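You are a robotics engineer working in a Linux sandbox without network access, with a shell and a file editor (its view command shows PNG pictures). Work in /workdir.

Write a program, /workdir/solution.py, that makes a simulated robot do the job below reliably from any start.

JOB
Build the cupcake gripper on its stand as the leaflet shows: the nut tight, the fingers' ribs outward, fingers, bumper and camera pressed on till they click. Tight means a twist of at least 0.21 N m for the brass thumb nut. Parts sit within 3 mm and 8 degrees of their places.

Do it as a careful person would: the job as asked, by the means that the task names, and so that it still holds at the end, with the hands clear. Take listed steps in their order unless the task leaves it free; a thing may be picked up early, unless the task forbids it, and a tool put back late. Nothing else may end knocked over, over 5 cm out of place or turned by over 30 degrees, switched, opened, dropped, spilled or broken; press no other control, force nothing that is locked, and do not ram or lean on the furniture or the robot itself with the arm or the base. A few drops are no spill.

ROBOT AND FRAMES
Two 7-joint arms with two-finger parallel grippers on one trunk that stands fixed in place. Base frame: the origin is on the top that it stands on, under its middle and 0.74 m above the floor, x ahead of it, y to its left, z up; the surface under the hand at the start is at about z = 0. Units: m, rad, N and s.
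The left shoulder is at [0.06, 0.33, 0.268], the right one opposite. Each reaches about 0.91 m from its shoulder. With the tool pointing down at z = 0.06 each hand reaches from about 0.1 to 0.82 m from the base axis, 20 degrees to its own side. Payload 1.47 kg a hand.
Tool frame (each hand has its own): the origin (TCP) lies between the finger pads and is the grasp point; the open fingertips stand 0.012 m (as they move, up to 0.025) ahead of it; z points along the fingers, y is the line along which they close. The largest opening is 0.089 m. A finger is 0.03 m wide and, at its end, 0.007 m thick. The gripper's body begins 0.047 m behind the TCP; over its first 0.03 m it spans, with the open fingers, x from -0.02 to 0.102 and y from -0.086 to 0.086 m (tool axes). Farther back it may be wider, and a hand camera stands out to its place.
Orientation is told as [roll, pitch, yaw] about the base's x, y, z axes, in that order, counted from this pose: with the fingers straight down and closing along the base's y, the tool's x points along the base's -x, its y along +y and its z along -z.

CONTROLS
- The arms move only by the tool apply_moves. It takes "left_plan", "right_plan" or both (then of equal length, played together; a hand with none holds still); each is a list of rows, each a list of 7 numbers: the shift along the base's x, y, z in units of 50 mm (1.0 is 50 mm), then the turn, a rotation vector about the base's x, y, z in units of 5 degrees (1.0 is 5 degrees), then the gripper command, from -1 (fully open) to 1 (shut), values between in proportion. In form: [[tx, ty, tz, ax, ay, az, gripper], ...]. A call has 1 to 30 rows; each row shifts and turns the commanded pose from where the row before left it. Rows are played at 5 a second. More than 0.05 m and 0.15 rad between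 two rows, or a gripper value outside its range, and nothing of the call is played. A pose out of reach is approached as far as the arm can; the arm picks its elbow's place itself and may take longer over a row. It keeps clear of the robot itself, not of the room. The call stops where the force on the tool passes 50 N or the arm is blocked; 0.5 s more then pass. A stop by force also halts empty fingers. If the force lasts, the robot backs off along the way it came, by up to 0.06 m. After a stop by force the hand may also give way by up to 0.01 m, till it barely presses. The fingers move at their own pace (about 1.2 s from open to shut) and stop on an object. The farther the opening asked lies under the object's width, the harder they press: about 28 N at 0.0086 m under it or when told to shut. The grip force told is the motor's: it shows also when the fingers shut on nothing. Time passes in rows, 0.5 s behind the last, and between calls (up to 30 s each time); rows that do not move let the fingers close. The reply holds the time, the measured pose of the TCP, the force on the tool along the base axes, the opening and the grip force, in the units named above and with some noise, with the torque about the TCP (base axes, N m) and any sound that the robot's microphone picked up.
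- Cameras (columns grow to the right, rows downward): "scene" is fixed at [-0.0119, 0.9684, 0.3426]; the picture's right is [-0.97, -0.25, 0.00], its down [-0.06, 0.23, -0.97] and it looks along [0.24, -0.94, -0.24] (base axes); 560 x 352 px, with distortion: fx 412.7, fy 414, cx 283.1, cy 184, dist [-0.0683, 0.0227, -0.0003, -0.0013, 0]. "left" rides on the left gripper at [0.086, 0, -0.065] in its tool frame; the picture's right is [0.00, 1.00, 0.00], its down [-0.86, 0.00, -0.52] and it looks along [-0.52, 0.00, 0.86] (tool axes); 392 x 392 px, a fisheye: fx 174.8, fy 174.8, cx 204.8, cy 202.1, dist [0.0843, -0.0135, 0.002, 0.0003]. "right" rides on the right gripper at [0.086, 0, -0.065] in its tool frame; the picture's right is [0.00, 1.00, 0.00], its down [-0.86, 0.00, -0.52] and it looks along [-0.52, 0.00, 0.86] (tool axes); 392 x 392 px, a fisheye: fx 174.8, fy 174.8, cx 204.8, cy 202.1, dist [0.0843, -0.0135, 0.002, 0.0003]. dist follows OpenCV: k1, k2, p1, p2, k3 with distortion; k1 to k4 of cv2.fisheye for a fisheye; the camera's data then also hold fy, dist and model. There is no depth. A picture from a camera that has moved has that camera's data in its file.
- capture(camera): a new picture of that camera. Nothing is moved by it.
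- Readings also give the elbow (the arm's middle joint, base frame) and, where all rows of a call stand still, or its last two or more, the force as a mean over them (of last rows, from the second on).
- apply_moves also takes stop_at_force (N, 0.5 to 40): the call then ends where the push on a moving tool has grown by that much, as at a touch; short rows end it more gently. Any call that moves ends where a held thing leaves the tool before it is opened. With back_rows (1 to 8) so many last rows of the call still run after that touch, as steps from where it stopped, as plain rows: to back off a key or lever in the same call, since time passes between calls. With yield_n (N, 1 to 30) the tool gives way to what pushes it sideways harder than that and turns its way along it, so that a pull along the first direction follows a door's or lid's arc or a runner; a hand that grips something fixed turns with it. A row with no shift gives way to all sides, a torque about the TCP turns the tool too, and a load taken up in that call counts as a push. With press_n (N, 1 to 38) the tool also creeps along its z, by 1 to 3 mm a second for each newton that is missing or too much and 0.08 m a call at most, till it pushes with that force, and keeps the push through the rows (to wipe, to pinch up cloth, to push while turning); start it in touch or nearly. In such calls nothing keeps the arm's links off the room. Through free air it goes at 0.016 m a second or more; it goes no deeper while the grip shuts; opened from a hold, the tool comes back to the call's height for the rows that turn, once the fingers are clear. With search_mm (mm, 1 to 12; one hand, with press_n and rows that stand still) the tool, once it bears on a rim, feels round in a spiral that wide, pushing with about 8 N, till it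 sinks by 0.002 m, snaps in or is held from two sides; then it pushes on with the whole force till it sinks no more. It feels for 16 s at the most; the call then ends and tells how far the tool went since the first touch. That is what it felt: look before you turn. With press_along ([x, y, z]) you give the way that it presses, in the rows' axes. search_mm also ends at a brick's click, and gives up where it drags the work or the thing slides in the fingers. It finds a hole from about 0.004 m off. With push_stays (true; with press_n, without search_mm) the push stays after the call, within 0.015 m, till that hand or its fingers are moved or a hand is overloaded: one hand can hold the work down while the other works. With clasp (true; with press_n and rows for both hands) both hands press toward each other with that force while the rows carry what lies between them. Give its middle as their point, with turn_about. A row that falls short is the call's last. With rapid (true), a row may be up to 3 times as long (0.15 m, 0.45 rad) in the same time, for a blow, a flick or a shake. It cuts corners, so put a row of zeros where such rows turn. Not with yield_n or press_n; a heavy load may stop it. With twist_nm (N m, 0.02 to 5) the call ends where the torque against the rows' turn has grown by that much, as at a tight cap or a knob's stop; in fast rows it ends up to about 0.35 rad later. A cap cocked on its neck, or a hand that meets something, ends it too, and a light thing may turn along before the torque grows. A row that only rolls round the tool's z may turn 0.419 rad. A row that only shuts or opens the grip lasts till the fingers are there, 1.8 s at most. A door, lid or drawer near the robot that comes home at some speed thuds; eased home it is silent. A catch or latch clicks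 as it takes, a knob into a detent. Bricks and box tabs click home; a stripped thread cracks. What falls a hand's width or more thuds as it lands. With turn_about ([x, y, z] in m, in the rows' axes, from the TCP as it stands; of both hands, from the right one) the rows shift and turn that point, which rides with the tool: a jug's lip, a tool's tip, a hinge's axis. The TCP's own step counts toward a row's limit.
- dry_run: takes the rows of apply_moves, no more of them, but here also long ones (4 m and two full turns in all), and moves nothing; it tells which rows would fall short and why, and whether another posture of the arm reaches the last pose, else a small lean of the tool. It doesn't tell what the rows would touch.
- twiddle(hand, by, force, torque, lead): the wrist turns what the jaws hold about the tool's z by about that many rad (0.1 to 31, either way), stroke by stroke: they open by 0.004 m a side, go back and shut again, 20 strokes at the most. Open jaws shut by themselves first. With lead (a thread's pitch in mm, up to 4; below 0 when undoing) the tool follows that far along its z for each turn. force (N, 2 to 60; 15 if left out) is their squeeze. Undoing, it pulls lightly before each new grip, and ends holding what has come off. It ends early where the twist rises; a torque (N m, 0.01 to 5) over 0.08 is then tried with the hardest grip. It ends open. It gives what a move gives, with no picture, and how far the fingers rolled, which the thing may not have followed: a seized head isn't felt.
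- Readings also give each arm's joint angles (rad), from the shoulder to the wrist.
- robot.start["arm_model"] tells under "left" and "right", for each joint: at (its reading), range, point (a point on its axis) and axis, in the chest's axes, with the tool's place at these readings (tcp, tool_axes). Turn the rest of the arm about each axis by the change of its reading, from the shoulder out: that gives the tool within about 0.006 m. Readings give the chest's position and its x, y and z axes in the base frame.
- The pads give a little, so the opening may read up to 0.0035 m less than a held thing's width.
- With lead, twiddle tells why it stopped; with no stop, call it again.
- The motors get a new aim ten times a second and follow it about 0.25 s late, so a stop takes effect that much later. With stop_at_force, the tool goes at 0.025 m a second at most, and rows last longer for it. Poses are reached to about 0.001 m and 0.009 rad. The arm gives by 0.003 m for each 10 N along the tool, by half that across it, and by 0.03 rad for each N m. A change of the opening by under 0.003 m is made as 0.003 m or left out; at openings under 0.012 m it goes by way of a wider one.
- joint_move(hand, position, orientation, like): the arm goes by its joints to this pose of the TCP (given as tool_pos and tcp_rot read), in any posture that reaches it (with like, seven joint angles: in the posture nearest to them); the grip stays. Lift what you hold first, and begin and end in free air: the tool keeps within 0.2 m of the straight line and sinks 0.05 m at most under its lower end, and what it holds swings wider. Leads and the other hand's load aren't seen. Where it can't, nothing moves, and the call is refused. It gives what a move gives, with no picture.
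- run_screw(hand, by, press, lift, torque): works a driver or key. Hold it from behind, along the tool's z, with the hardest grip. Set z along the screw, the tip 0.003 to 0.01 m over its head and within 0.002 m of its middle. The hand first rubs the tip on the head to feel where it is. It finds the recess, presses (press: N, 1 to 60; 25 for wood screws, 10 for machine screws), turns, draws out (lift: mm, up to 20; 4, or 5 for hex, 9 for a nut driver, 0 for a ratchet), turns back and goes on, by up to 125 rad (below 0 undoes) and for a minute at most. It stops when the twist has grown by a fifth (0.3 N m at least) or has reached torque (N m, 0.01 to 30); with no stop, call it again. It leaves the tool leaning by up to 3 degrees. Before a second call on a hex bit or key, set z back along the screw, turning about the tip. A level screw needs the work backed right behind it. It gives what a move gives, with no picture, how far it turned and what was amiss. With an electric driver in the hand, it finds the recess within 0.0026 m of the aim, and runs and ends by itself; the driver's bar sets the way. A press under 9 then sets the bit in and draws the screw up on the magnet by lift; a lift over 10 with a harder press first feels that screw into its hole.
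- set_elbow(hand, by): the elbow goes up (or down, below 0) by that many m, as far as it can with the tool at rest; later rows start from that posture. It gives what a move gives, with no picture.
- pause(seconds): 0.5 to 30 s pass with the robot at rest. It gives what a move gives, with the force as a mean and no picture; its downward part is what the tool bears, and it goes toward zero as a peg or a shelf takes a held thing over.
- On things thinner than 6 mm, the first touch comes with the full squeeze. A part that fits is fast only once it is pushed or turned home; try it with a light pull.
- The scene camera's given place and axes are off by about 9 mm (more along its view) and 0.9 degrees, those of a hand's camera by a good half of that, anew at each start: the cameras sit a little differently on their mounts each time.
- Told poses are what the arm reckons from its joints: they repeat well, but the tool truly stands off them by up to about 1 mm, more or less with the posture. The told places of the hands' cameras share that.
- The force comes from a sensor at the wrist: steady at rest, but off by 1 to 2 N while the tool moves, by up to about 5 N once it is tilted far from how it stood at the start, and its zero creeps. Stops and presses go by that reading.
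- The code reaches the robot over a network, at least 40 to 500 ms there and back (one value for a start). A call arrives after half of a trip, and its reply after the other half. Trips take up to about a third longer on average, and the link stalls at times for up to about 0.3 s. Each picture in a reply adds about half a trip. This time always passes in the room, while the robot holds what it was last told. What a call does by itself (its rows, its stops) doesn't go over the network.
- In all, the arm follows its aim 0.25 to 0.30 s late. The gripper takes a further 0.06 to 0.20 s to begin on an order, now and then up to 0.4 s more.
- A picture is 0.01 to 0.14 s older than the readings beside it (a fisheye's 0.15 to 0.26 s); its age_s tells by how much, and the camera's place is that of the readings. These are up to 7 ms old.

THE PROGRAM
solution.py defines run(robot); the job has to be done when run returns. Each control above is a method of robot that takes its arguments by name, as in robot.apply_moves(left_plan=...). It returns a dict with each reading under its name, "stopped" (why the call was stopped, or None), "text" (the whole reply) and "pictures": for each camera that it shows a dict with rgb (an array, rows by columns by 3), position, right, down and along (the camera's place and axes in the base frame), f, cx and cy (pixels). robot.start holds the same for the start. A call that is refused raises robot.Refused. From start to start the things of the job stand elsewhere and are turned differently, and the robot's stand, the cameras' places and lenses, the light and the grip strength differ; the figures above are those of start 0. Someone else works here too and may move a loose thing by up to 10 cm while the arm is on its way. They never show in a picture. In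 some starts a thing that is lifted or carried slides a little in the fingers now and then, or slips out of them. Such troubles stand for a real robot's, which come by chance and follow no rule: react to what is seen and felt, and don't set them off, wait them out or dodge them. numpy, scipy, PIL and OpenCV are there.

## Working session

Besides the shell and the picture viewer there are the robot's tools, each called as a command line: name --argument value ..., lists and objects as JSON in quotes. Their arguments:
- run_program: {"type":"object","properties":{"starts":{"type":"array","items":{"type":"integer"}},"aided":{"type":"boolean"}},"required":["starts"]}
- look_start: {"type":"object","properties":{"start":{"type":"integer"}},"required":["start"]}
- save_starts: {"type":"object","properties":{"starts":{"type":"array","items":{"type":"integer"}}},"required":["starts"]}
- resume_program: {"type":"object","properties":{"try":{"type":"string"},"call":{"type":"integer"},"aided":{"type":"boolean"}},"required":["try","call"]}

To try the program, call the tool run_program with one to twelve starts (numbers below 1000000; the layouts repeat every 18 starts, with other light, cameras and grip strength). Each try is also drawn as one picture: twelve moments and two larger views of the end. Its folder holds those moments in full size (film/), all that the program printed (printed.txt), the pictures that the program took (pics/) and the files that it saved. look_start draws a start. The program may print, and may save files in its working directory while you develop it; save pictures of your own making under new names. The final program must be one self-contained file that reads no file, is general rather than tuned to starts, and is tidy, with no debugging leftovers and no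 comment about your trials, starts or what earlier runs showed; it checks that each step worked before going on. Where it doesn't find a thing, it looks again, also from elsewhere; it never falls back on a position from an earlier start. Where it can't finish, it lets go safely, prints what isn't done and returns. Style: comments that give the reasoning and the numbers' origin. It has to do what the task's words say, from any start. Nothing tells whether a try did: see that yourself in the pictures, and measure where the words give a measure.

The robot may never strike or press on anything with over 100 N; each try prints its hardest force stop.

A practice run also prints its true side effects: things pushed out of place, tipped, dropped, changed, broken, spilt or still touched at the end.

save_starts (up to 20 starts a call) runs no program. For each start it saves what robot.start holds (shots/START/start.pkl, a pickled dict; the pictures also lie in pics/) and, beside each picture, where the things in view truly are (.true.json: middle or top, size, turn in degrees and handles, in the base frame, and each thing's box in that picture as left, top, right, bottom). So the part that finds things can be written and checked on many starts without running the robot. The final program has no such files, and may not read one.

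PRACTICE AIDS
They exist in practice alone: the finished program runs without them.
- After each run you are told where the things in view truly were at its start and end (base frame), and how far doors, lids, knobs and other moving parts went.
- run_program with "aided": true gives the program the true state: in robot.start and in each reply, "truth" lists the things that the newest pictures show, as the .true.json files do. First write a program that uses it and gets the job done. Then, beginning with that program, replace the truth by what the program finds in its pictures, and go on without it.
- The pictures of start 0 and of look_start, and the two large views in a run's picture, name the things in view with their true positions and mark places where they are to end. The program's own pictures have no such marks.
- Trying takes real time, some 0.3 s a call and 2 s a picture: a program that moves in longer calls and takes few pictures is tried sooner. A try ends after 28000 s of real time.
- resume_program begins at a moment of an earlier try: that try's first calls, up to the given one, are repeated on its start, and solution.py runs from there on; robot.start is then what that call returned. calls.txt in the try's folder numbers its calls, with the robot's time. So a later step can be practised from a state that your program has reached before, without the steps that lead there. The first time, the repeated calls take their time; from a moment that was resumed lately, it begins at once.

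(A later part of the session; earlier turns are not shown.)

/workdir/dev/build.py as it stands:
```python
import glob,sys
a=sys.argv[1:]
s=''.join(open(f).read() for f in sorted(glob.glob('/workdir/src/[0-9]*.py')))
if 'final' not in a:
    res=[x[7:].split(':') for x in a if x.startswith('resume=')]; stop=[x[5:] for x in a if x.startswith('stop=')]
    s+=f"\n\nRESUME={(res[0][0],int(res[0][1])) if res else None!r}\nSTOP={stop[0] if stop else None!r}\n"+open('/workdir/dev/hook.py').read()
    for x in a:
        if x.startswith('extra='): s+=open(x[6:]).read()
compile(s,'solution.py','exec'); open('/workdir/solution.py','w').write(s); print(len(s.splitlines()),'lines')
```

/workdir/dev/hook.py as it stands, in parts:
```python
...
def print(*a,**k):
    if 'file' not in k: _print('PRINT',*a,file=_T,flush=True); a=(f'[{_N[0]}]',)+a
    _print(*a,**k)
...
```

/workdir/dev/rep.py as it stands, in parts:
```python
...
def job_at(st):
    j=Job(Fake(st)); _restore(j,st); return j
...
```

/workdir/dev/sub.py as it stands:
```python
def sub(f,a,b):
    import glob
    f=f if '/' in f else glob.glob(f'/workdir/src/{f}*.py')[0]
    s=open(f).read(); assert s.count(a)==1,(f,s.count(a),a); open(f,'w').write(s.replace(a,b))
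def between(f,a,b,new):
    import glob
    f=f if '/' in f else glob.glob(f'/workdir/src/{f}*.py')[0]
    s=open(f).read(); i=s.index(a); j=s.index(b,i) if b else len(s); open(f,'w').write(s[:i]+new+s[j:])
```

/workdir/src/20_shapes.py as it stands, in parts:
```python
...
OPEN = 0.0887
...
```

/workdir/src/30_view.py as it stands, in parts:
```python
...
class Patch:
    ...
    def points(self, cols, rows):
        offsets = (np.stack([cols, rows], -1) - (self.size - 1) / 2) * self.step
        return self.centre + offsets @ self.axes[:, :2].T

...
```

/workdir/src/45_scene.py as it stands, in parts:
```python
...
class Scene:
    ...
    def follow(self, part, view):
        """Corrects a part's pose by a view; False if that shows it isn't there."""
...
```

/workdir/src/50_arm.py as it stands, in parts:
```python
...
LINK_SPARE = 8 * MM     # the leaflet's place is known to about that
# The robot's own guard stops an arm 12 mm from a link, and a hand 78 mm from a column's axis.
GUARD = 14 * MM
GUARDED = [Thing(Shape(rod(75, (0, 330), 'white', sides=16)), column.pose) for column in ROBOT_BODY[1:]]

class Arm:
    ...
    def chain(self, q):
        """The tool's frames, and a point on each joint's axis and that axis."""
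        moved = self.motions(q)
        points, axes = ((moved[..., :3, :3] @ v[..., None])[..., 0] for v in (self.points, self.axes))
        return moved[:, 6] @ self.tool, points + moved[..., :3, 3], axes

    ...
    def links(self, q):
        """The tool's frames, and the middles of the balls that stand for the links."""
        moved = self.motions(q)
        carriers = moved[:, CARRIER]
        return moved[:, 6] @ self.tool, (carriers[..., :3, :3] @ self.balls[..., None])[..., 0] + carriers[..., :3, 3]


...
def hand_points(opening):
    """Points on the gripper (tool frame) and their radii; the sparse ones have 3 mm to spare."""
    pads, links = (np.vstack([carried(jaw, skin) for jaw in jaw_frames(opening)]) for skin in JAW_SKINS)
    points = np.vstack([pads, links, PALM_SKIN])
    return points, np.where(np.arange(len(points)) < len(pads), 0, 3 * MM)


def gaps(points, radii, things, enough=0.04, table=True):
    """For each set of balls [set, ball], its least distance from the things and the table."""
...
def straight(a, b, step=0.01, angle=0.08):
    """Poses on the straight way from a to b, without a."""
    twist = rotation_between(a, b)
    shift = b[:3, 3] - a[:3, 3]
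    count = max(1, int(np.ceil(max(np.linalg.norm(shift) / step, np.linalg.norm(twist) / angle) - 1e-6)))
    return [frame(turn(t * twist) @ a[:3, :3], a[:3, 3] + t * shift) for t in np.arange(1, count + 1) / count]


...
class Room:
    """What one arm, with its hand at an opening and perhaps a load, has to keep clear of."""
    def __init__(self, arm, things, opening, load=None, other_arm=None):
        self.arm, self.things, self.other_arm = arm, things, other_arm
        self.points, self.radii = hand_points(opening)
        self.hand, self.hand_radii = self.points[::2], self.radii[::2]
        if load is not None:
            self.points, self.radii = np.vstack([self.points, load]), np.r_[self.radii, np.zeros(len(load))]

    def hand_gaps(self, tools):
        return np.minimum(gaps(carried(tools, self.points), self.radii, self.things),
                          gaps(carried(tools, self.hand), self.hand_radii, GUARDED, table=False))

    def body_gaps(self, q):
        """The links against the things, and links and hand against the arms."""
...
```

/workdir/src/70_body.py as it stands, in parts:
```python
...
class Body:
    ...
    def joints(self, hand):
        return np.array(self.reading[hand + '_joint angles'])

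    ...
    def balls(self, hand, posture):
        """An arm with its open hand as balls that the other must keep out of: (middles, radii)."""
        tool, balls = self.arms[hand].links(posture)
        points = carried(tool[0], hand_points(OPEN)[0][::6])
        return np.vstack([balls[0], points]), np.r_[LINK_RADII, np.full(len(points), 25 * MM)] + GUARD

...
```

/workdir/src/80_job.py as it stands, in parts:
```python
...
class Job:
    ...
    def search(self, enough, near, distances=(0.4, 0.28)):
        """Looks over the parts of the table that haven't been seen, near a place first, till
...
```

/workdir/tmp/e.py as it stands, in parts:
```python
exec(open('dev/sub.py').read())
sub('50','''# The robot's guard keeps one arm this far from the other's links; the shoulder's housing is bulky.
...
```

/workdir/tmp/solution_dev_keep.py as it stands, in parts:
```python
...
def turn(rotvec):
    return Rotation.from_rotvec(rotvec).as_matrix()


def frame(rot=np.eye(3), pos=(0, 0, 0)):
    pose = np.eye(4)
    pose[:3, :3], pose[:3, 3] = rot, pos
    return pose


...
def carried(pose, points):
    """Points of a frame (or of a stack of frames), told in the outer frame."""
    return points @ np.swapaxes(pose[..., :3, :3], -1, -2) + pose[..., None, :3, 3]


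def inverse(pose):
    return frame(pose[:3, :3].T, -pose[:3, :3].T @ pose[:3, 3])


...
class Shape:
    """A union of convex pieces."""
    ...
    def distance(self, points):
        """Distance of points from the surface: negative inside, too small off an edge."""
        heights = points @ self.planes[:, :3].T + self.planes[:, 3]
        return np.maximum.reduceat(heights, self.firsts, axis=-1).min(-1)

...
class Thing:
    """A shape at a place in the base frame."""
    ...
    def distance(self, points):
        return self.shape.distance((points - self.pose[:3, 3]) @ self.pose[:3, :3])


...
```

View /workdir/start0/pics/000_scene.png

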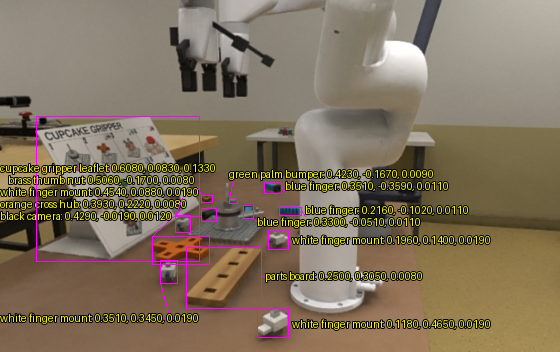

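```bash
cd /workdir; cat runs/027_start60/calls.txt | tail -5; grep -n "MAST\|COLUMN" src/20_shapes.py; cat > tmp/pp.py <<'EOF'
exec(open('dev/rep.py').read())
D=pickle.load(open('runs/026_start60/dev.pkl','rb')); j=job_at(D['log'][3]['state']); arm=j.body.arms['left']
for q in ([1.335, 0.721, 0.026, 1.555, -0.023, 0.859, 0.667],):
    t,b=arm.links(np.array(q))
    for c,p,r in zip(CARRIER,b[0],LINK_RADII): print(c,(p*1000).round(),'mast %.0f'%((ROBOT_BODY[0].distance(p[None])[0]-r)*1000),'radial other %.0f'%(np.hypot(p[0]-.06,p[1]+.33)*1000), 'radial own %.0f'%(np.hypot(p[0]-.06,p[1]-.33)*1000))
EOF
OMP_NUM_THREADS=1 python3 tmp/pp.py
```

```text
142 283.7 s apply_moves
143 284.0 s capture
144 288.3 s apply_moves
145 288.6 s dry_run
146 290.2 s apply_moves
45:MAST = Shape(rod(52, (0, 45), 'black', sides=12), box((-40, 40), (-35, 35), (45, 80), 'black'),
49:COLUMN = Shape(rod(63, (0, 10), 'white', sides=16), rod(47, (10, 330), 'white', sides=16),
0 [ 60. 330. 268.] mast 232 radial other 660 radial own 0
0 [ 21. 321. 268.] mast 213 radial other 652 radial own 40
1 [-20. 311. 268.] mast 203 radial other 646 radial own 82
1 [-13. 275. 309.] mast 188 radial other 609 radial own 92
1 [ -3. 240. 351.] mast 166 radial other 574 radial own 110
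1 [ 42. 234. 370.] mast 160 radial other 564 radial own 98
1 [ 81. 240. 373.] mast 166 radial other 571 radial own 92
2 [ 89. 208. 411.] mast 134 radial other 539 radial own 125
2 [ 99. 167. 440.] mast 93 radial other 499 radial own 167
2 [105. 102. 454.] mast 102 radial other 434 radial own 232
2 [150. 112. 453.] mast 145 radial other 451 radial own 236
3 [196. 121. 452.] mast 189 radial other 471 radial own 249
3 [213.  69. 455.] mast 206 radial other 427 radial own 302
3 [219.  19. 460.] mast 213 radial other 383 radial own 350
3 [179.  -2. 455.] mast 174 radial other 349 radial own 352
3 [138. -11. 456.] mast 134 radial other 329 radial own 349
3 [146. -49. 422.] mast 133 radial other 294 radial own 389
4 [154. -89. 388.] mast 137 radial other 259 radial own 429
4 [ 185. -117.  359.] mast 160 radial other 247 radial own 465
4 [ 222. -149.  327.] mast 165 radial other 243 radial own 506
4 [ 236. -189.  291.] mast 129 radial other 225 radial own 548
5 [ 177. -201.  291.] mast 129 radial other 174 radial own 544
5 [ 185. -238.  286.] mast 159 radial other 155 radial own 582
5 [ 192. -276.  292.] mast 194 radial other 143 radial own 620
5 [ 192. -276.  242.] mast 194 radial other 143 radial own 620
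5 [ 192. -276.  195.] mast 194 radial other 143 radial own 621
```

```bash
cd /workdir; sed -n 40,56p src/20_shapes.py; cat > solution.py <<'EOF'
import numpy as np, re
def run(robot):
    p0=np.array(robot.start['left_tool_pos']); print(p0, robot.start['left_joint angles'], robot.start['left_tcp_rot'])
    for x in (0.16,0.19,0.22,0.25,0.28,0.32):
        for y in (-0.15,-0.2,-0.25,-0.3,-0.35):
            d=(np.array([x,y,0.16])-p0)/0.05
            rows=[[0,0,d[2],0,0,0,0],[d[0],d[1],0,0,0,0,0]]+[[0,0,-0.1,0,0,0,0]]*28
            r=robot.dry_run(left_plan=[[float(v) for v in row] for row in rows]); print(x,y,r['text'][:230].replace('\n',' '))
EOF
```

```text
FINGER = Shape(box((-12, 12), (-12, 12), (0, 11), 'black'),
               *[slab([(a[1], a[0]), (a[2], a[0]), (b[1], b[0]), (b[2], b[0])], (-10, 10), 1, 'blue')
                 for a, b in zip(FINGER_PROFILE, FINGER_PROFILE[1:])])

# The robot's camera mast between the arms, and an arm's foot and column.
MAST = Shape(rod(52, (0, 45), 'black', sides=12), box((-40, 40), (-35, 35), (45, 80), 'black'),
             box((-105, 70), (-32, 32), (75, 115), 'black'),
             slab([(-12, 110), (38, 110), (-155, 830), (-205, 830)], (-22, 22), 1, 'black'),
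             box((-260, -60), (-90, 90), (760, 950), 'black'))
COLUMN = Shape(rod(63, (0, 10), 'white', sides=16), rod(47, (10, 330), 'white', sides=16),
               box((-95, -40), (-15, 15), (15, 50), 'white'))

# The gripper in its tool frame, and one jaw with its links, counted from the pad's tip.
OPEN = 0.0887
CAMERA_AT = np.array([86, 0, -65]) * MM
PAD_HALF_WIDTH, PAD_LENGTH = 15 * MM, 37 * MM
PALM = Shape(Piece([(x * sx, y * sy, z) for x, y, z in ((24, 49, -49), (35, 49, -135), (37, 38, -160))
```

resume_program --try "027_start60" --call 144

```text
start 60: the program ran to its end; ended at 298 s after 30 calls; force stops 0; side effects: none; picture: runs/028_start60/film.png
truly, at the start (base frame, m): orange cross hub middle [0.317, 0.178, 0.008], turned 91.0 degrees; white finger mount middle [0.382, 0.295, 0.019], turned -121.0 degrees; white finger mount middle [0.201, -0.044, 0.019], turned -112.0 degrees; white finger mount middle [0.191, -0.276, 0.019], turned -40.0 degrees; white finger mount middle [0.089, 0.055, 0.019], turned 19.0 degrees; red clamp disc middle [0.292, -0.296, 0.005], turned 0.0 degrees; brass thumb nut middle [0.27, -0.194, 0.008], turned -84.0 degrees; green palm bumper middle [0.396, 0.01, 0.009], turned 50.0 degrees; black camera middle [0.163, -0.334, 0.012], turned -5.0 degrees; blue finger middle [0.294, 0.01, 0.011], turned 92.0 degrees; blue finger middle [0.084, -0.079, 0.011], turned 140.0 degrees; blue finger middle [0.396, -0.286, 0.011], turned -67.0 degrees; blue finger middle [0.386, -0.398, 0.011], turned -134.0 degrees; cupcake gripper leaflet middle [0.559, -0.08, 0.133], turned -90.0 degrees; parts board middle [0.2, 0.155, 0.008], turned -90.0 degrees
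truly, at the end (base frame, m): orange cross hub middle [0.29, -0.08, 0.074], turned 90.0 degrees; white finger mount middle [0.382, 0.295, 0.019], turned -121.0 degrees; white finger mount middle [0.332, -0.08, 0.087], turned 0.0 degrees; white finger mount middle [0.191, -0.276, 0.019], turned -40.0 degrees; white finger mount middle [0.089, 0.055, 0.019], turned 19.0 degrees; red clamp disc middle [0.292, -0.296, 0.005], turned 0.0 degrees; brass thumb nut middle [0.27, -0.194, 0.008], turned -84.0 degrees; green palm bumper middle [0.396, 0.01, 0.009], turned 50.0 degrees; black camera middle [0.163, -0.334, 0.012], turned -5.0 degrees; blue finger middle [0.294, 0.01, 0.011], turned 92.0 degrees; blue finger middle [0.084, -0.079, 0.011], turned 140.0 degrees; blue finger middle [0.396, -0.286, 0.011], turned -67.0 degrees; blue finger middle [0.386, -0.398, 0.011], turned -134.0 degrees; cupcake gripper leaflet middle [0.559, -0.08, 0.133], turned -90.0 degrees; parts board middle [0.2, 0.155, 0.008], turned -90.0 degrees
27, 28, 29, 30 (row 2: the arm would meet the other arm; short by 0.018 m and 0.0 rad; no clear posture re
0.16 -0.3 left hand would fall short: row 2, 3, 4, 5, 6, 7, 8, 9, 10, 11, 12, 13, 14, 15, 16, 17, 18, 19, 20, 21, 22, 23, 24, 25, 26, 27, 28, 29, 30 (row 2: the arm would meet the other arm; short by 0.04 m and 0.0 rad; no clear posture rea
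0.16 -0.35 left hand would fall short: row 2, 3, 4, 5, 6, 7, 8, 9, 10, 11, 12, 13, 14, 15, 16, 17, 18, 19, 20, 21, 22, 23, 24, 25, 26, 27, 28, 29, 30 (row 2: the arm would meet the other arm; short by 0.08 m and 0.0 rad; no clear posture rea
0.19 -0.15 every row is in reach
0.19 -0.2 every row is in reach
0.19 -0.25 every row is in reach
0.19 -0.3 left hand would fall short: row 2, 3, 4, 5, 6, 7, 8, 9, 10, 11, 12, 13, 14, 15, 16, 17, 18, 19, 20, 21, 22, 23, 24, 25, 26, 27, 28, 29, 30 (row 2: the arm would meet the other arm; short by 0.023 m and 0.0 rad; no clear posture re
0.19 -0.35 left hand would fall short: row 2, 3, 4, 5, 6, 7, 8, 9, 10, 11, 12, 13, 14, 15, 16, 17, 18, 19, 20, 21, 22, 23, 24, 25, 26, 27, 28, 29, 30 (row 2: the arm would meet the other arm; short by 0.073 m and 0.0 rad; no clear posture re
0.22 -0.15 every row is in reach
0.22 -0.2 every row is in reach
0.22 -0.25 every row is in reach
0.22 -0.3 every row is in reach
0.22 -0.35 left hand would fall short: row 2, 3, 4, 5, 6, 7, 8, 9, 10, 11, 12, 13, 14, 15, 16, 17, 18, 19, 20, 21, 22, 23, 24, 25, 26, 27, 28, 29, 30 (row 2: the arm would meet the other arm; short by 0.078 m and 0.0 rad; another posture of 
0.25 -0.15 every row is in reach
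0.25 -0.2 every row is in reach
0.25 -0.25 every row is in reach
0.25 -0.3 every row is in reach
0.25 -0.35 left hand would fall short: row 2 (row 2: the arm would meet the other arm; short by 0.092 m and 0.0 rad; another posture of the arm reaches the last pose)
0.28 -0.15 every row is in reach
0.28 -0.2 every row is in reach
0.28 -0.25 every row is in reach
0.28 -0.3 every row is in reach
0.28 -0.35 left hand would fall short: row 2, 3 (row 2: the arm is stretched; short by 0.005 m and 0.0 rad; another posture of the arm reaches the last pose)
0.32 -0.15 every row is in reach
0.32 -0.2 every row is in reach
0.32 -0.25 every row is in reach
0.32 -0.3 every row is in reach
0.32 -0.35 left hand would fall short: row 2, 3, 4, 5, 6, 7, 8, 9, 10, 11, 12, 13, 14, 15, 16, 17, 18, 19, 20, 21, 23, 24, 25, 26, 27, 28, 29 (row 2: the arm is stretched; short by 0.023 m and 0.0 rad; no clear posture reaches the last pose
```

```bash
cd /workdir; cat > solution.py <<'EOF'
import numpy as np, re
def run(robot):
    p0=np.array(robot.start['left_tool_pos']); yaw0=robot.start['left_tcp_rot'][2]; print(p0, robot.start['left_joint angles'], robot.start['left_tcp_rot'])
    c=np.array([0.06,-0.33])
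    for ang in (22,50):
      u=np.array([np.cos(np.radians(ang)),np.sin(np.radians(ang))])
      for z in (0.025,0.06,0.12):
        out=[]
        for dy in range(-150,151,30):
            d=(np.r_[c+0.21*u,z]-p0)/0.05
            rows=[[d[0],d[1],d[2],0,0,0,0],[0,0,0,0,0,dy/5,0]]+[[-0.08*u[0],-0.08*u[1],0,0,0,0,0]]*28
            t=robot.dry_run(left_plan=[[float(v) for v in row] for row in rows])['text']
            m=re.search(r'\(row (\d+): ([^;]*);',t)
            out.append('%d:%s'%(np.degrees(yaw0)+dy,'%d%s'%(210-4*(int(m.group(1))-2),m.group(2).split()[-1][0]) if m else '-'))
        print(ang,z,' '.join(out))
EOF
```

```text
(no output)
```

resume_program --try "027_start60" --call 144

```text
start 60: the program ran to its end; ended at 308 s after 66 calls; force stops 0; side effects: none; picture: runs/029_start60/film.png
truly, at the start (base frame, m): orange cross hub middle [0.317, 0.178, 0.008], turned 91.0 degrees; white finger mount middle [0.382, 0.295, 0.019], turned -121.0 degrees; white finger mount middle [0.201, -0.044, 0.019], turned -112.0 degrees; white finger mount middle [0.191, -0.276, 0.019], turned -40.0 degrees; white finger mount middle [0.089, 0.055, 0.019], turned 19.0 degrees; red clamp disc middle [0.292, -0.296, 0.005], turned 0.0 degrees; brass thumb nut middle [0.27, -0.194, 0.008], turned -84.0 degrees; green palm bumper middle [0.396, 0.01, 0.009], turned 50.0 degrees; black camera middle [0.163, -0.334, 0.012], turned -5.0 degrees; blue finger middle [0.294, 0.01, 0.011], turned 92.0 degrees; blue finger middle [0.084, -0.079, 0.011], turned 140.0 degrees; blue finger middle [0.396, -0.286, 0.011], turned -67.0 degrees; blue finger middle [0.386, -0.398, 0.011], turned -134.0 degrees; cupcake gripper leaflet middle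 [0.559, -0.08, 0.133], turned -90.0 degrees; parts board middle [0.2, 0.155, 0.008], turned -90.0 degrees
truly, at the end (base frame, m): orange cross hub middle [0.29, -0.08, 0.074], turned 90.0 degrees; white finger mount middle [0.382, 0.295, 0.019], turned -121.0 degrees; white finger mount middle [0.332, -0.08, 0.087], turned 0.0 degrees; white finger mount middle [0.191, -0.276, 0.019], turned -40.0 degrees; white finger mount middle [0.089, 0.055, 0.019], turned 19.0 degrees; red clamp disc middle [0.292, -0.296, 0.005], turned 0.0 degrees; brass thumb nut middle [0.27, -0.194, 0.008], turned -84.0 degrees; green palm bumper middle [0.396, 0.01, 0.009], turned 50.0 degrees; black camera middle [0.163, -0.334, 0.012], turned -5.0 degrees; blue finger middle [0.294, 0.01, 0.011], turned 92.0 degrees; blue finger middle [0.084, -0.079, 0.011], turned 140.0 degrees; blue finger middle [0.396, -0.286, 0.011], turned -67.0 degrees; blue finger middle [0.386, -0.398, 0.011], turned -134.0 degrees; cupcake gripper leaflet middle [0.559, -0.08, 0.133], turned -90.0 degrees; parts board middle [0.2, 0.155, 0.008], turned -90.0 degrees
[ 0.1922 -0.2771  0.0524] [1.335, 0.707, 0.026, 1.553, -0.023, 0.874, 0.667] [0.003, 0.005, 2.438]
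22 0.025 -10:146b 19:174b 49:162b 79:130b 109:150b 139:138b 169:118b 199:122b 229:122b 259:130b 289:150b
22 0.06 -10:134b 19:174b 49:158b 79:118a 109:138b 139:126b 169:118a 199:122a 229:122a 259:118a 289:138b
22 0.12 -10:142a 19:170a 49:142a 79:134a 109:134a 139:134a 169:134a 199:134a 229:138a 259:138a 289:138a
50 0.025 -10:138b 19:146b 49:170b 79:158b 109:126b 139:146b 169:138b 199:114b 229:118b 259:118b 289:126b
50 0.06 -10:126b 19:146b 49:170b 79:154b 109:114b 139:134b 169:126b 199:118b 229:118b 259:118b 289:118b
50 0.12 -10:122a 19:146a 49:174a 79:146a 109:122a 139:134b 169:122b 199:118a 229:122a 259:122a 289:118a
```

```bash
cd /workdir; cat > tmp/pp.py <<'EOF'
exec(open('dev/rep.py').read())
L=[l.split() for l in open('runs/029_start60/printed.txt') if l[:2] in('22','50')]
c=np.array([.06,-.33])
rows=[]
for l in L:
    ang,z=float(l[0]),float(l[1]); u=np.array([np.cos(ang*DEG),np.sin(ang*DEG)])
    for t in l[2:]:
        yaw,d=t.split(':'); k=d[-1]; d=(float(d[:-1])+2)*MM
        tool=frame(turn(float(yaw)*DEG*EZ)@FINGERS_DOWN,np.r_[c+d*u,z])
        p=carried(inverse(tool),np.array([[*c,z]]))[0]
        g=[gaps(carried(tool[None],hand_points(o)[0]),hand_points(o)[1],GUARDED,table=False,enough=.2)[0] for o in (.043,OPEN)]
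        rows.append((z,np.degrees(np.arctan2(p[1],p[0])),ang,p[0]*1000,p[1]*1000,d*1000,g[0]*1000,g[1]*1000,k))
for r in sorted(rows): print('z %.3f dir %5.0f ang %2.0f  x %5.0f y %5.0f d %4.0f gap43 %4.0f gapopen %4.0f %s'%r)
EOF
OMP_NUM_THREADS=1 python3 tmp/pp.py; sed -n 52,78p src/20_shapes.py
```

```text
z 0.025 dir  -153 ang 22  x  -110 y   -56 d  124 gap43  -10 gapopen  -10 b
z 0.025 dir  -151 ang 50  x  -105 y   -58 d  120 gap43  -14 gapopen  -14 b
z 0.025 dir  -123 ang 22  x   -72 y  -111 d  132 gap43   -5 gapopen  -10 b
z 0.025 dir  -121 ang 50  x   -66 y  -110 d  128 gap43  -10 gapopen  -17 b
z 0.025 dir   -93 ang 22  x    -8 y  -152 d  152 gap43    7 gapopen  -16 b
z 0.025 dir   -60 ang 50  x    70 y  -121 d  140 gap43    4 gapopen   -8 b
z 0.025 dir   -32 ang 22  x   126 y   -78 d  148 gap43  -16 gapopen  -16 b
z 0.025 dir   -31 ang 50  x   127 y   -76 d  148 gap43  -17 gapopen  -17 b
z 0.025 dir    -3 ang 22  x   176 y    -9 d  176 gap43  -13 gapopen  -13 b
z 0.025 dir    -1 ang 50  x   172 y    -3 d  172 gap43  -17 gapopen  -17 b
z 0.025 dir    27 ang 22  x   146 y    74 d  164 gap43  -11 gapopen  -11 b
z 0.025 dir    29 ang 50  x   140 y    78 d  160 gap43  -11 gapopen  -11 b
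z 0.025 dir    57 ang 22  x    72 y   111 d  132 gap43   -5 gapopen  -10 b
z 0.025 dir    59 ang 50  x    66 y   110 d  128 gap43  -10 gapopen  -17 b
z 0.025 dir    87 ang 22  x     8 y   152 d  152 gap43    7 gapopen  -16 b
z 0.025 dir    89 ang 50  x     3 y   148 d  148 gap43    3 gapopen  -20 b
z 0.025 dir   117 ang 22  x   -64 y   125 d  140 gap43    3 gapopen  -11 b
z 0.025 dir   119 ang 50  x   -68 y   122 d  140 gap43    4 gapopen   -9 b
z 0.025 dir   147 ang 22  x  -101 y    65 d  120 gap43  -12 gapopen  -12 b
z 0.025 dir   149 ang 50  x   -99 y    60 d  116 gap43  -17 gapopen  -17 b
z 0.025 dir   177 ang 22  x  -124 y     6 d  124 gap43  -11 gapopen  -11 b
z 0.025 dir   179 ang 50  x  -120 y     2 d  120 gap43  -15 gapopen  -15 b
z 0.060 dir  -153 ang 22  x  -110 y   -56 d  124 gap43  -10 gapopen  -10 a
z 0.060 dir  -151 ang 50  x  -105 y   -58 d  120 gap43  -14 gapopen  -14 b
z 0.060 dir  -123 ang 22  x   -65 y  -101 d  120 gap43  -17 gapopen  -19 a
z 0.060 dir  -121 ang 50  x   -62 y  -103 d  120 gap43  -17 gapopen  -22 b
z 0.060 dir   -93 ang 22  x    -7 y  -140 d  140 gap43   -5 gapopen  -27 b
z 0.060 dir   -60 ang 50  x    64 y  -111 d  128 gap43   -8 gapopen  -17 b
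z 0.060 dir   -32 ang 22  x   115 y   -72 d  136 gap43  -22 gapopen  -22 b
z 0.060 dir   -31 ang 50  x   127 y   -76 d  148 gap43  -17 gapopen  -17 b
z 0.060 dir    -3 ang 22  x   176 y    -9 d  176 gap43  -13 gapopen  -13 b
z 0.060 dir    -1 ang 50  x   172 y    -3 d  172 gap43  -17 gapopen  -17 b
z 0.060 dir    27 ang 22  x   143 y    73 d  160 gap43  -14 gapopen  -14 b
z 0.060 dir    29 ang 50  x   136 y    76 d  156 gap43  -14 gapopen  -14 b
z 0.060 dir    57 ang 22  x    65 y   101 d  120 gap43  -17 gapopen  -19 a
z 0.060 dir    59 ang 50  x    60 y    99 d  116 gap43  -21 gapopen  -24 b
z 0.060 dir    87 ang 22  x     7 y   140 d  140 gap43   -5 gapopen  -27 b
z 0.060 dir    89 ang 50  x     2 y   136 d  136 gap43   -9 gapopen  -31 b
z 0.060 dir   117 ang 22  x   -58 y   114 d  128 gap43   -9 gapopen  -21 b
z 0.060 dir   119 ang 50  x   -62 y   112 d  128 gap43   -8 gapopen  -18 b
z 0.060 dir   147 ang 22  x  -101 y    65 d  120 gap43  -12 gapopen  -12 a
z 0.060 dir   149 ang 50  x  -103 y    62 d  120 gap43  -13 gapopen  -13 b
z 0.060 dir   177 ang 22  x  -124 y     6 d  124 gap43  -11 gapopen  -11 a
z 0.060 dir   179 ang 50  x  -120 y     2 d  120 gap43  -15 gapopen  -15 b
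z 0.120 dir  -153 ang 22  x  -125 y   -64 d  140 gap43    5 gapopen    5 a
z 0.120 dir  -151 ang 50  x  -108 y   -60 d  124 gap43  -10 gapopen  -10 a
z 0.120 dir  -123 ang 22  x   -76 y  -117 d  140 gap43    2 gapopen   -3 a
z 0.120 dir  -121 ang 50  x   -62 y  -103 d  120 gap43  -17 gapopen  -22 a
z 0.120 dir   -93 ang 22  x    -7 y  -140 d  140 gap43   -5 gapopen  -27 a
z 0.120 dir   -60 ang 50  x    62 y  -107 d  124 gap43  -12 gapopen  -20 a
z 0.120 dir   -32 ang 22  x   122 y   -76 d  144 gap43  -18 gapopen  -18 a
z 0.120 dir   -31 ang 50  x   127 y   -76 d  148 gap43  -17 gapopen  -17 a
z 0.120 dir    -3 ang 22  x   172 y    -9 d  172 gap43  -17 gapopen  -17 a
z 0.120 dir    -1 ang 50  x   176 y    -3 d  176 gap43  -13 gapopen  -13 a
z 0.120 dir    27 ang 22  x   128 y    65 d  144 gap43  -28 gapopen  -28 a
z 0.120 dir    29 ang 50  x   129 y    72 d  148 gap43  -21 gapopen  -21 a
z 0.120 dir    57 ang 22  x    74 y   114 d  136 gap43   -2 gapopen   -6 a
z 0.120 dir    59 ang 50  x    64 y   106 d  124 gap43  -13 gapopen  -19 a
z 0.120 dir    87 ang 22  x     7 y   136 d  136 gap43   -9 gapopen  -31 a
z 0.120 dir    89 ang 50  x     2 y   136 d  136 gap43   -9 gapopen  -31 b
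z 0.120 dir   117 ang 22  x   -62 y   121 d  136 gap43   -1 gapopen  -15 a
z 0.120 dir   119 ang 50  x   -60 y   108 d  124 gap43  -12 gapopen  -21 b
z 0.120 dir   147 ang 22  x  -114 y    74 d  136 gap43    4 gapopen    4 a
z 0.120 dir   149 ang 50  x  -103 y    62 d  120 gap43  -13 gapopen  -13 a
z 0.120 dir   177 ang 22  x  -136 y     7 d  136 gap43    0 gapopen    0 a
z 0.120 dir   179 ang 50  x  -124 y     2 d  124 gap43  -12 gapopen  -12 a
# The gripper in its tool frame, and one jaw with its links, counted from the pad's tip.
OPEN = 0.0887
CAMERA_AT = np.array([86, 0, -65]) * MM
PAD_HALF_WIDTH, PAD_LENGTH = 15 * MM, 37 * MM
PALM = Shape(Piece([(x * sx, y * sy, z) for x, y, z in ((24, 49, -49), (35, 49, -135), (37, 38, -160))
                    for sx in (-1, 1) for sy in (-1, 1)], 'white'),
             box((-58, -30), (-16, 16), (-119, -83), 'black'),
             slab([(73, -78), (101, -63), (113, -85), (86, -100)], (-18, 18), 1, 'black'),
             slab([(36, -128), (36, -117), (80, -88), (86, -98)], (-12, 12), 1, 'black'))
BARE_PALM = Shape(PALM.pieces[0])        # without the camera
JAW = Shape(slab([(0, 0), (7, 0), (11, -37), (0, -37)], (-15, 15), 0, 'black'),
            Piece([(s * x, y, z) for x, y, z in ((15, 0, -37), (15, 14, -37), (15, 22, -50), (15, 0, -54),
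                                                 (8, 46, -74), (8, 42, -84)) for s in (-1, 1)], 'black'))


def tip_ahead(opening):
    """How far the fingertips stand ahead of the TCP: they swing on 55 mm links."""
    return np.sqrt(0.055 ** 2 - (opening / 2 - 0.0089) ** 2) - 0.030


def jaw_frames(opening):
    return [frame(np.diag([side, side, 1.0]), (0, side * opening / 2, tip_ahead(opening)))
            for side in (1, -1)]


def gripper_things(tool, opening, palm=PALM):
    return [Thing(palm, tool)] + [Thing(JAW, tool @ jaw) for jaw in jaw_frames(opening)]
```

```bash
cd /workdir; cat > solution.py <<'EOF'
import numpy as np, re
def run(robot):
    p0=np.array(robot.start['left_tool_pos']); yaw0=robot.start['left_tcp_rot'][2]
    c=np.array([0.06,-0.33]); f=open('probe.txt','w')
    def one(ang,z,dy,g):
        u=np.array([np.cos(np.radians(ang)),np.sin(np.radians(ang))])
        d=(np.r_[c+0.21*u,z]-p0)/0.05
        rows=[[d[0],d[1],d[2],0,0,0,g],[0,0,0,0,0,dy/5,g]]+[[-0.08*u[0],-0.08*u[1],0,0,0,0,g]]*28
        t=robot.dry_run(left_plan=[[float(v) for v in row] for row in rows])['text']
        m=re.search(r'\(row (\d+): ([^;]*);',t)
        if m: print(ang,z,np.degrees(yaw0)+dy,g,210-4*(int(m.group(1))-2),m.group(2).split()[-1][0],file=f)
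    for g in (-1,0,1):
        for z in (0.015,0.025,0.035,0.045,0.06,0.08):
            for dy in (-30,0): one(22,z,dy,g)
    for ang in (22,50,76):
        for z in (0.1,0.135,0.17,0.22):
            for dy in range(-150,151,60): one(ang,z,dy,0)
EOF
```

```text
(no output)
```

resume_program --try "027_start60" --call 144

```text
start 60: the program ran to its end; ended at 321 s after 108 calls; force stops 0; side effects: none; picture: runs/030_start60/film.png
truly, at the start (base frame, m): orange cross hub middle [0.317, 0.178, 0.008], turned 91.0 degrees; white finger mount middle [0.382, 0.295, 0.019], turned -121.0 degrees; white finger mount middle [0.201, -0.044, 0.019], turned -112.0 degrees; white finger mount middle [0.191, -0.276, 0.019], turned -40.0 degrees; white finger mount middle [0.089, 0.055, 0.019], turned 19.0 degrees; red clamp disc middle [0.292, -0.296, 0.005], turned 0.0 degrees; brass thumb nut middle [0.27, -0.194, 0.008], turned -84.0 degrees; green palm bumper middle [0.396, 0.01, 0.009], turned 50.0 degrees; black camera middle [0.163, -0.334, 0.012], turned -5.0 degrees; blue finger middle [0.294, 0.01, 0.011], turned 92.0 degrees; blue finger middle [0.084, -0.079, 0.011], turned 140.0 degrees; blue finger middle [0.396, -0.286, 0.011], turned -67.0 degrees; blue finger middle [0.386, -0.398, 0.011], turned -134.0 degrees; cupcake gripper leaflet middle [0.559, -0.08, 0.133], turned -90.0 degrees; parts board middle [0.2, 0.155, 0.008], turned -90.0 degrees
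truly, at the end (base frame, m): orange cross hub middle [0.29, -0.08, 0.074], turned 90.0 degrees; white finger mount middle [0.382, 0.295, 0.019], turned -121.0 degrees; white finger mount middle [0.332, -0.08, 0.087], turned 0.0 degrees; white finger mount middle [0.191, -0.276, 0.019], turned -40.0 degrees; white finger mount middle [0.089, 0.055, 0.019], turned 19.0 degrees; red clamp disc middle [0.292, -0.296, 0.005], turned 0.0 degrees; brass thumb nut middle [0.27, -0.194, 0.008], turned -84.0 degrees; green palm bumper middle [0.396, 0.01, 0.009], turned 50.0 degrees; black camera middle [0.163, -0.334, 0.012], turned -5.0 degrees; blue finger middle [0.294, 0.01, 0.011], turned 92.0 degrees; blue finger middle [0.084, -0.079, 0.011], turned 140.0 degrees; blue finger middle [0.396, -0.286, 0.011], turned -67.0 degrees; blue finger middle [0.386, -0.398, 0.011], turned -134.0 degrees; cupcake gripper leaflet middle [0.559, -0.08, 0.133], turned -90.0 degrees; parts board middle [0.2, 0.155, 0.008], turned -90.0 degrees
```

```bash
cd /workdir; ls runs/030_start60; cat > tmp/pp.py <<'EOF'
exec(open('dev/rep.py').read())
D=pickle.load(open('runs/026_start60/dev.pkl','rb')); j=job_at(D['log'][3]['state']); arm=j.body.arms['left']
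q0=np.array([1.335, 0.707, 0.026, 1.553, -0.023, 0.874, 0.667]); qr=np.array([-2.269, -0.103, -0.075, 1.604, -0.007, 1.696, 0.75])
oth=j.body.balls('right',qr); t0=arm.chain(q0)[0][0]
c=np.array([.06,-.33])
for l in open(glob.glob('runs/030_start60/**/probe.txt',recursive=True)[0]):
    ang,z,yaw,g,d,k=l.split(); ang,z,yaw,g,d=map(float,(ang,z,yaw,g,d)); d=(d+2)*MM
    u=np.array([np.cos(ang*DEG),np.sin(ang*DEG)])
    tool=frame(turn(yaw*DEG*EZ)@FINGERS_DOWN,np.r_[c+d*u,z])
    q=arm.follow([q0],straight(t0,tool))[0][-1]
    p=carried(inverse(tool),np.array([[*c,z]]))[0]
    room=Room(arm,ROBOT_BODY,(1-g)/2*OPEN,None,oth)
    hg=gaps(carried(tool[None],room.hand),room.hand_radii,GUARDED,table=False,enough=.2)[0]
    print('ang %2.0f z %3.0f g %2.0f dir %4.0f d %3.0f hand %3.0f body %3.0f %s'%(ang,z*1000,g,np.degrees(np.arctan2(p[1],p[0])),d*1000,hg*1000,room.body_gaps(q)[0]*1000,k))
EOF
OMP_NUM_THREADS=1 python3 tmp/pp.py | awk '{printf "%s | ", $0; if (NR%2==0) print ""}'
```

```text
calls.txt
film
film.png
printed.txt
probe.txt
solution.py
ang 22 z  15 g -1 dir   88 d 152 hand -13 body  14 b | ang 22 z  15 g -1 dir  118 d 140 hand -10 body   4 b | 
ang 22 z  25 g -1 dir   88 d 152 hand -13 body  14 b | ang 22 z  25 g -1 dir  118 d 140 hand -10 body   4 b | 
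ang 22 z  35 g -1 dir   88 d 152 hand -13 body  14 b | ang 22 z  35 g -1 dir  118 d 140 hand -10 body   5 b | 
ang 22 z  45 g -1 dir   88 d 148 hand -17 body   9 b | ang 22 z  45 g -1 dir  118 d 140 hand -10 body   2 b | 
ang 22 z  60 g -1 dir   88 d 140 hand -25 body  -1 b | ang 22 z  60 g -1 dir  118 d 128 hand -20 body -10 b | 
ang 22 z  80 g -1 dir   88 d 140 hand -25 body  -1 b | ang 22 z  80 g -1 dir  118 d 132 hand -17 body  -8 a | 
ang 22 z  15 g  0 dir   88 d 152 hand   8 body  14 b | ang 22 z  15 g  0 dir  118 d 140 hand   3 body   4 b | 
ang 22 z  25 g  0 dir   88 d 152 hand   8 body  14 b | ang 22 z  25 g  0 dir  118 d 140 hand   3 body   4 b | 
ang 22 z  35 g  0 dir   88 d 152 hand   8 body  14 b | ang 22 z  35 g  0 dir  118 d 140 hand   3 body   5 b | 
ang 22 z  45 g  0 dir   88 d 148 hand   4 body   9 b | ang 22 z  45 g  0 dir  118 d 140 hand   3 body   2 b | 
ang 22 z  60 g  0 dir   88 d 140 hand  -4 body  -1 b | ang 22 z  60 g  0 dir  118 d 128 hand  -9 body -10 b | 
ang 22 z  80 g  0 dir   88 d 140 hand  -4 body  -1 b | ang 22 z  80 g  0 dir  118 d 132 hand  -5 body  -8 a | 
ang 22 z  15 g  1 dir   88 d 152 hand  25 body  14 b | ang 22 z  15 g  1 dir  118 d 140 hand   5 body   4 b | 
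ang 22 z  25 g  1 dir   88 d 152 hand  25 body  14 b | ang 22 z  25 g  1 dir  118 d 140 hand   5 body   4 b | 
ang 22 z  35 g  1 dir   88 d 152 hand  25 body  14 b | ang 22 z  35 g  1 dir  118 d 140 hand   5 body   5 b | 
ang 22 z  45 g  1 dir   88 d 148 hand  21 body   9 b | ang 22 z  45 g  1 dir  118 d 140 hand   5 body   2 b | 
ang 22 z  60 g  1 dir   88 d 140 hand  13 body  -1 b | ang 22 z  60 g  1 dir  118 d 128 hand  -7 body -10 b | 
ang 22 z  80 g  1 dir   88 d 140 hand  13 body  -1 b | ang 22 z  80 g  1 dir  118 d 132 hand  -3 body  -8 a | 
ang 22 z 100 g  0 dir  -32 d 144 hand -17 body  -0 a | ang 22 z 100 g  0 dir   28 d 152 hand  -7 body   6 b | 
ang 22 z 100 g  0 dir   88 d 140 hand  -4 body  -3 a | ang 22 z 100 g  0 dir  148 d 136 hand   4 body  -7 a | 
ang 22 z 100 g  0 dir -152 d 140 hand   6 body  -3 a | ang 22 z 100 g  0 dir  -92 d 140 hand  -5 body  -3 a | 
ang 22 z 135 g  0 dir  -32 d 140 hand -20 body  -7 a | ang 22 z 135 g  0 dir   28 d 156 hand  -3 body -14 a | 
ang 22 z 135 g  0 dir   88 d 136 hand  -8 body -11 a | ang 22 z 135 g  0 dir  148 d 136 hand   4 body -11 a | 
ang 22 z 135 g  0 dir -152 d 136 hand   2 body -11 a | ang 22 z 135 g  0 dir  -92 d 140 hand  -5 body  -7 a | 
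ang 22 z 170 g  0 dir  -32 d 148 hand -15 body  -5 a | ang 22 z 170 g  0 dir   28 d 180 hand  17 body -17 a | 
ang 22 z 170 g  0 dir   88 d 140 hand  -4 body  -7 a | ang 22 z 170 g  0 dir  148 d 136 hand   4 body -11 a | 
ang 22 z 170 g  0 dir -152 d 136 hand   2 body -11 a | ang 22 z 170 g  0 dir  -92 d 136 hand  -9 body -11 a | 
ang 22 z 220 g  0 dir  -32 d 148 hand -15 body  -3 a | ang 22 z 220 g  0 dir   28 d 184 hand  21 body -18 a | 
ang 22 z 220 g  0 dir   88 d 148 hand   4 body  -4 a | ang 22 z 220 g  0 dir  148 d 144 hand  12 body  -4 a | 
ang 22 z 220 g  0 dir -152 d 148 hand  13 body  -1 a | ang 22 z 220 g  0 dir  -92 d 144 hand  -1 body  -8 a | 
ang 50 z 100 g  0 dir  -60 d 128 hand  -8 body  -1 b | ang 50 z 100 g  0 dir   -0 d 176 hand -11 body  37 a | 
ang 50 z 100 g  0 dir   60 d 120 hand -16 body  -9 b | ang 50 z 100 g  0 dir  120 d 128 hand  -7 body  -1 b | 
ang 50 z 100 g  0 dir  180 d 124 hand -11 body  -5 a | ang 50 z 100 g  0 dir -120 d 120 hand -17 body  -9 a | 
ang 50 z 135 g  0 dir  -60 d 124 hand -12 body  -8 a | ang 50 z 135 g  0 dir   -0 d 168 hand -19 body   6 a | 
ang 50 z 135 g  0 dir   60 d 124 hand -12 body  -8 a | ang 50 z 135 g  0 dir  120 d 124 hand -11 body  -8 a | 
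ang 50 z 135 g  0 dir  180 d 124 hand -11 body  -8 a | ang 50 z 135 g  0 dir -120 d 124 hand -14 body  -8 a | 
ang 50 z 170 g  0 dir  -60 d 120 hand -16 body -15 a | ang 50 z 170 g  0 dir   -0 d 176 hand -11 body  -2 a | 
ang 50 z 170 g  0 dir   60 d 120 hand -16 body -15 a | ang 50 z 170 g  0 dir  120 d 120 hand -15 body -15 a | 
ang 50 z 170 g  0 dir  180 d 124 hand -11 body -11 a | ang 50 z 170 g  0 dir -120 d 120 hand -17 body -15 a | 
ang 50 z 220 g  0 dir  -60 d 124 hand -10 body -16 a | ang 50 z 220 g  0 dir   -0 d 164 hand -23 body  -6 a | 
ang 50 z 220 g  0 dir   60 d 132 hand  -2 body  -8 a | ang 50 z 220 g  0 dir  120 d 124 hand -11 body -16 a | 
ang 50 z 220 g  0 dir  180 d 116 hand -12 body -24 a | ang 50 z 220 g  0 dir -120 d 132 hand  -3 body  -8 a | 
ang 76 z 100 g  0 dir  -86 d 132 hand -13 body   3 b | ang 76 z 100 g  0 dir  -26 d 152 hand -23 body  23 b | 
ang 76 z 100 g  0 dir   34 d 140 hand  -8 body  11 b | ang 76 z 100 g  0 dir   94 d 132 hand -13 body   3 a | 
ang 76 z 100 g  0 dir  154 d 120 hand -15 body  -9 a | ang 76 z 100 g  0 dir -146 d 120 hand -11 body  -9 a | 
ang 76 z 135 g  0 dir  -86 d 136 hand  -9 body   5 a | ang 76 z 135 g  0 dir  -26 d 144 hand -28 body  -1 a | 
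ang 76 z 135 g  0 dir   34 d 140 hand  -8 body   9 a | ang 76 z 135 g  0 dir   94 d 136 hand  -9 body   5 a | 
ang 76 z 135 g  0 dir  154 d 132 hand  -3 body   1 a | ang 76 z 135 g  0 dir -146 d 124 hand  -7 body  -7 a | 
ang 76 z 170 g  0 dir  -86 d 132 hand -13 body  -1 a | ang 76 z 170 g  0 dir  -26 d 168 hand  -9 body   0 a | 
ang 76 z 170 g  0 dir   34 d 136 hand -11 body  -0 a | ang 76 z 170 g  0 dir   94 d 132 hand -13 body  -1 a | 
ang 76 z 170 g  0 dir  154 d 132 hand  -3 body  -1 a | ang 76 z 170 g  0 dir -146 d 124 hand  -7 body  -9 a | 
ang 76 z 220 g  0 dir  -86 d 148 hand   3 body  10 a | ang 76 z 220 g  0 dir  -26 d 160 hand -16 body   0 a | 
ang 76 z 220 g  0 dir   34 d 124 hand -20 body -14 a | ang 76 z 220 g  0 dir   94 d 148 hand   3 body  10 a | 
ang 76 z 220 g  0 dir  154 d 124 hand  -0 body -14 a | ang 76 z 220 g  0 dir -146 d 116 hand  -9 body -22 a | 
```

```bash
cd /workdir; export OMP_NUM_THREADS=1; cp -r src bak/src_026; cat > tmp/ed.py <<'EOF'
exec(open('dev/sub.py').read())
sub('50',"""# The robot's own guard stops an arm 12 mm from a link, and a hand 78 mm from a column's axis.
GUARD = 14 * MM
GUARDED = [Thing(Shape(rod(75, (0, 330), 'white', sides=16)), column.pose) for column in ROBOT_BODY[1:]]""",
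"""# The robot's own guard stops an arm 12 mm from a link, and a hand up to 65 mm from a column's
# axis. It takes the hand to be wide open, whatever the jaws do.
GUARD = 14 * MM
GUARDED = [Thing(Shape(rod(70, (0, 330), 'white', sides=16)), column.pose) for column in ROBOT_BODY[1:]]""")
sub('50',"""        self.hand, self.hand_radii = self.points[::2], self.radii[::2]
""","""        self.hand, self.hand_radii = (v[::2] for v in hand_points(OPEN))
""")
EOF
python3 tmp/ed.py; python3 dev/build.py; cat >> tmp/short.py <<'EOF'
        qo=j.body.joints('right' if hand=='left' else 'left'); room=Room(arm,ROBOT_BODY,0.04,None,j.parked[hand]); print('     now hand %.0f body %.0f'%(room.hand_gaps(tool[None])[0]*1000, room.body_gaps(q)[0]*1000))
EOF
python3 tmp/short.py | paste - - | cut -c1-50,140-220; cat dev/plantest.py
```

```text
2233 lines
020_start23 244 l [ 176. -250.   48.] [ 1.2  0.6  m would meet the robot's body; shor	     now hand -9 body 16
020_start24 145 l [ 192. -278.   46.] [ 1.3  0.7   would meet the robot's body; shor	     now hand 1 body 11
023_start33 96 l [  97. -189.  135.] [1.5 0.3 0.  ould meet the other arm; sho	     now hand -7 body 15
023_start34 263 l [ 181. -325.   60.] [ 1.3  0.7 - would meet the robot's body; shor	     now hand 15 body 17
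023_start34 285 r [ 167. -340.   40.] [-0.  -0.3  e arm would meet the robot's body; shor	     now hand 11 body 21
023_start41 202 l [ 175. -251.   50.] [ 1.2  0.6  m would meet the robot's body; shor	     now hand -10 body 16
024_start34 285 l [ 181. -326.   60.] [ 1.3  0.7 - would meet the robot's body; shor	     now hand 15 body 17
024_start34 310 r [ 167. -340.   38.] [-0.  -0.2  e arm would meet the robot's body; shor	     now hand 10 body 25
024_start46 290 l [ 197. -281.   88.] [ 1.1  0.7     now hand 10 body 8
024_start46 295 l [ 211. -271.   98.] [ 1.3  0.6     now hand 29 body 20
026_start51 65 l [  95. -189.  136.] [ 1.5  0.3  0 arm would meet the other arm; shor	     now hand -8 body 14
026_start52 294 l [ 183. -325.   62.] [ 1.3  0.7 - would meet the robot's body; shor	     now hand 16 body 18
026_start52 320 r [ 167. -342.   38.] [-0.1 -0.3  e arm would meet the robot's body; shor	     now hand 10 body 24
026_start59 178 l [ 173. -251.   49.] [ 1.2  0.6   short by 0.008 m and 0.0 rad) head	     now hand -11 body 14
026_start60 328 l [ 195. -267.   47.] [1.3 1.  0. meet the robot's body; shor	     now hand -9 body 6
exec(open('dev/load.py').read())
import time,os
from maps import things
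STANDS={6:(0.29,-0.08,0),7:(0.56,-0.037,-90),8:(0.34,0.07,0),9:(0.29,-0.02,45),10:(0.56,-0.037,-90),11:(0.262,0.007,45)}
def world(n):
    T=things(n); b=[t for t in T if 'board' in t['name']]; lf=[t for t in T if 'leaf' in t['name']][0]
    if b: a=(b[0]['yaw']+90)*DEG; S=np.array(b[0]['centre'])-turn(a*EZ)@[-0.09,0.235,0]
    else: a=STANDS[n][2]*DEG; S=np.array([*STANDS[n][:2],0])
    stand=Thing(STAND,flat(S[0],S[1],a-135*DEG)); board=Thing(BOARD,flat(S[0],S[1],a)@flat(-0.09,0.235,np.pi/2))
    leaf=Thing(LEAFLET,flat(*lf['centre'][:2],(lf['yaw']+90)*DEG)@frame(pos=(-0.0965,0,0)))
    return stand,board,leaf,[Part(*truepose(t),0) for t in T if 'leaf' not in t['name'] and 'board' not in t['name']]
class Fake:
    def __init__(s,st): s.start=st
def setup(n):
    j=Job(Fake(pickle.load(open(f'shots/{n}/start.pkl','rb')))); s=j.scene
    s.stand,s.board,s.leaflet,s.parts=world(n)
    L=carried(inverse(s.stand.pose@flat(0,0,135*DEG)),CELLS.reshape(-1,3)).reshape(CELLS.shape)
    s.bare=(L[...,0]<0.4)&(abs(L[...,1])<0.55)&(L[...,0]>-0.5)
    return j
def desc(m,k,t):
    lean=np.arccos(-m.take.tool[2,2].clip(-1,1))/DEG
    return f"{m.take.hand[0]}{'' if m.final else 'p%d'%k.pinches.index(m.pinch)}{'/%d'%lean if lean>3 else ''}{'(c%.1f)'%m.take.cost if m.take.cost>1.5 else ''}{'(C%.1f)'%m.leave.cost if m.leave.cost>1.5 else ''}{'(t%.0f)'%t if t>6 else ''}{'' if m.final else ','}"
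def simulate(n,stop_on_fail=False):
    j=setup(n); s=j.scene; line=f'{n}:'; t0=time.process_time()
    for step in STEPS:
        k=step.kind; passed=[]
        while True:
            C=[p for p in s.of_kind(k,False) if p not in passed]
            if not C: break
            P=min(C,key=lambda p:np.linalg.norm(p.middle-s.stand.pose[:3,3])); line+=' '+k.name[:3]+'['
            for it in range(6):
                t=time.process_time(); m=j.planner(P).next_move(P,step,j.seats(step))
                if m is None:
                    line+=f'FAIL@{P.middle.round(3)}(t{time.process_time()-t:.0f})'; passed.append(P)
                    if stop_on_fail: return j,P,step
                    break
                line+=desc(m,k,time.process_time()-t); P.pose=m.goal; os.environ.get('V') and print(line,flush=True)
                if m.final: P.pose=shifted(m.goal,(step.seat-step.depth)*EZ); P.fitted=True; passed=[]; break
            else: line+='LOOP'; passed.append(P)
            line+=']'
    print(line,round(time.process_time()-t0),flush=True)
if __name__=='__main__':
  for n in map(int,sys.argv[1:]): simulate(n)
```

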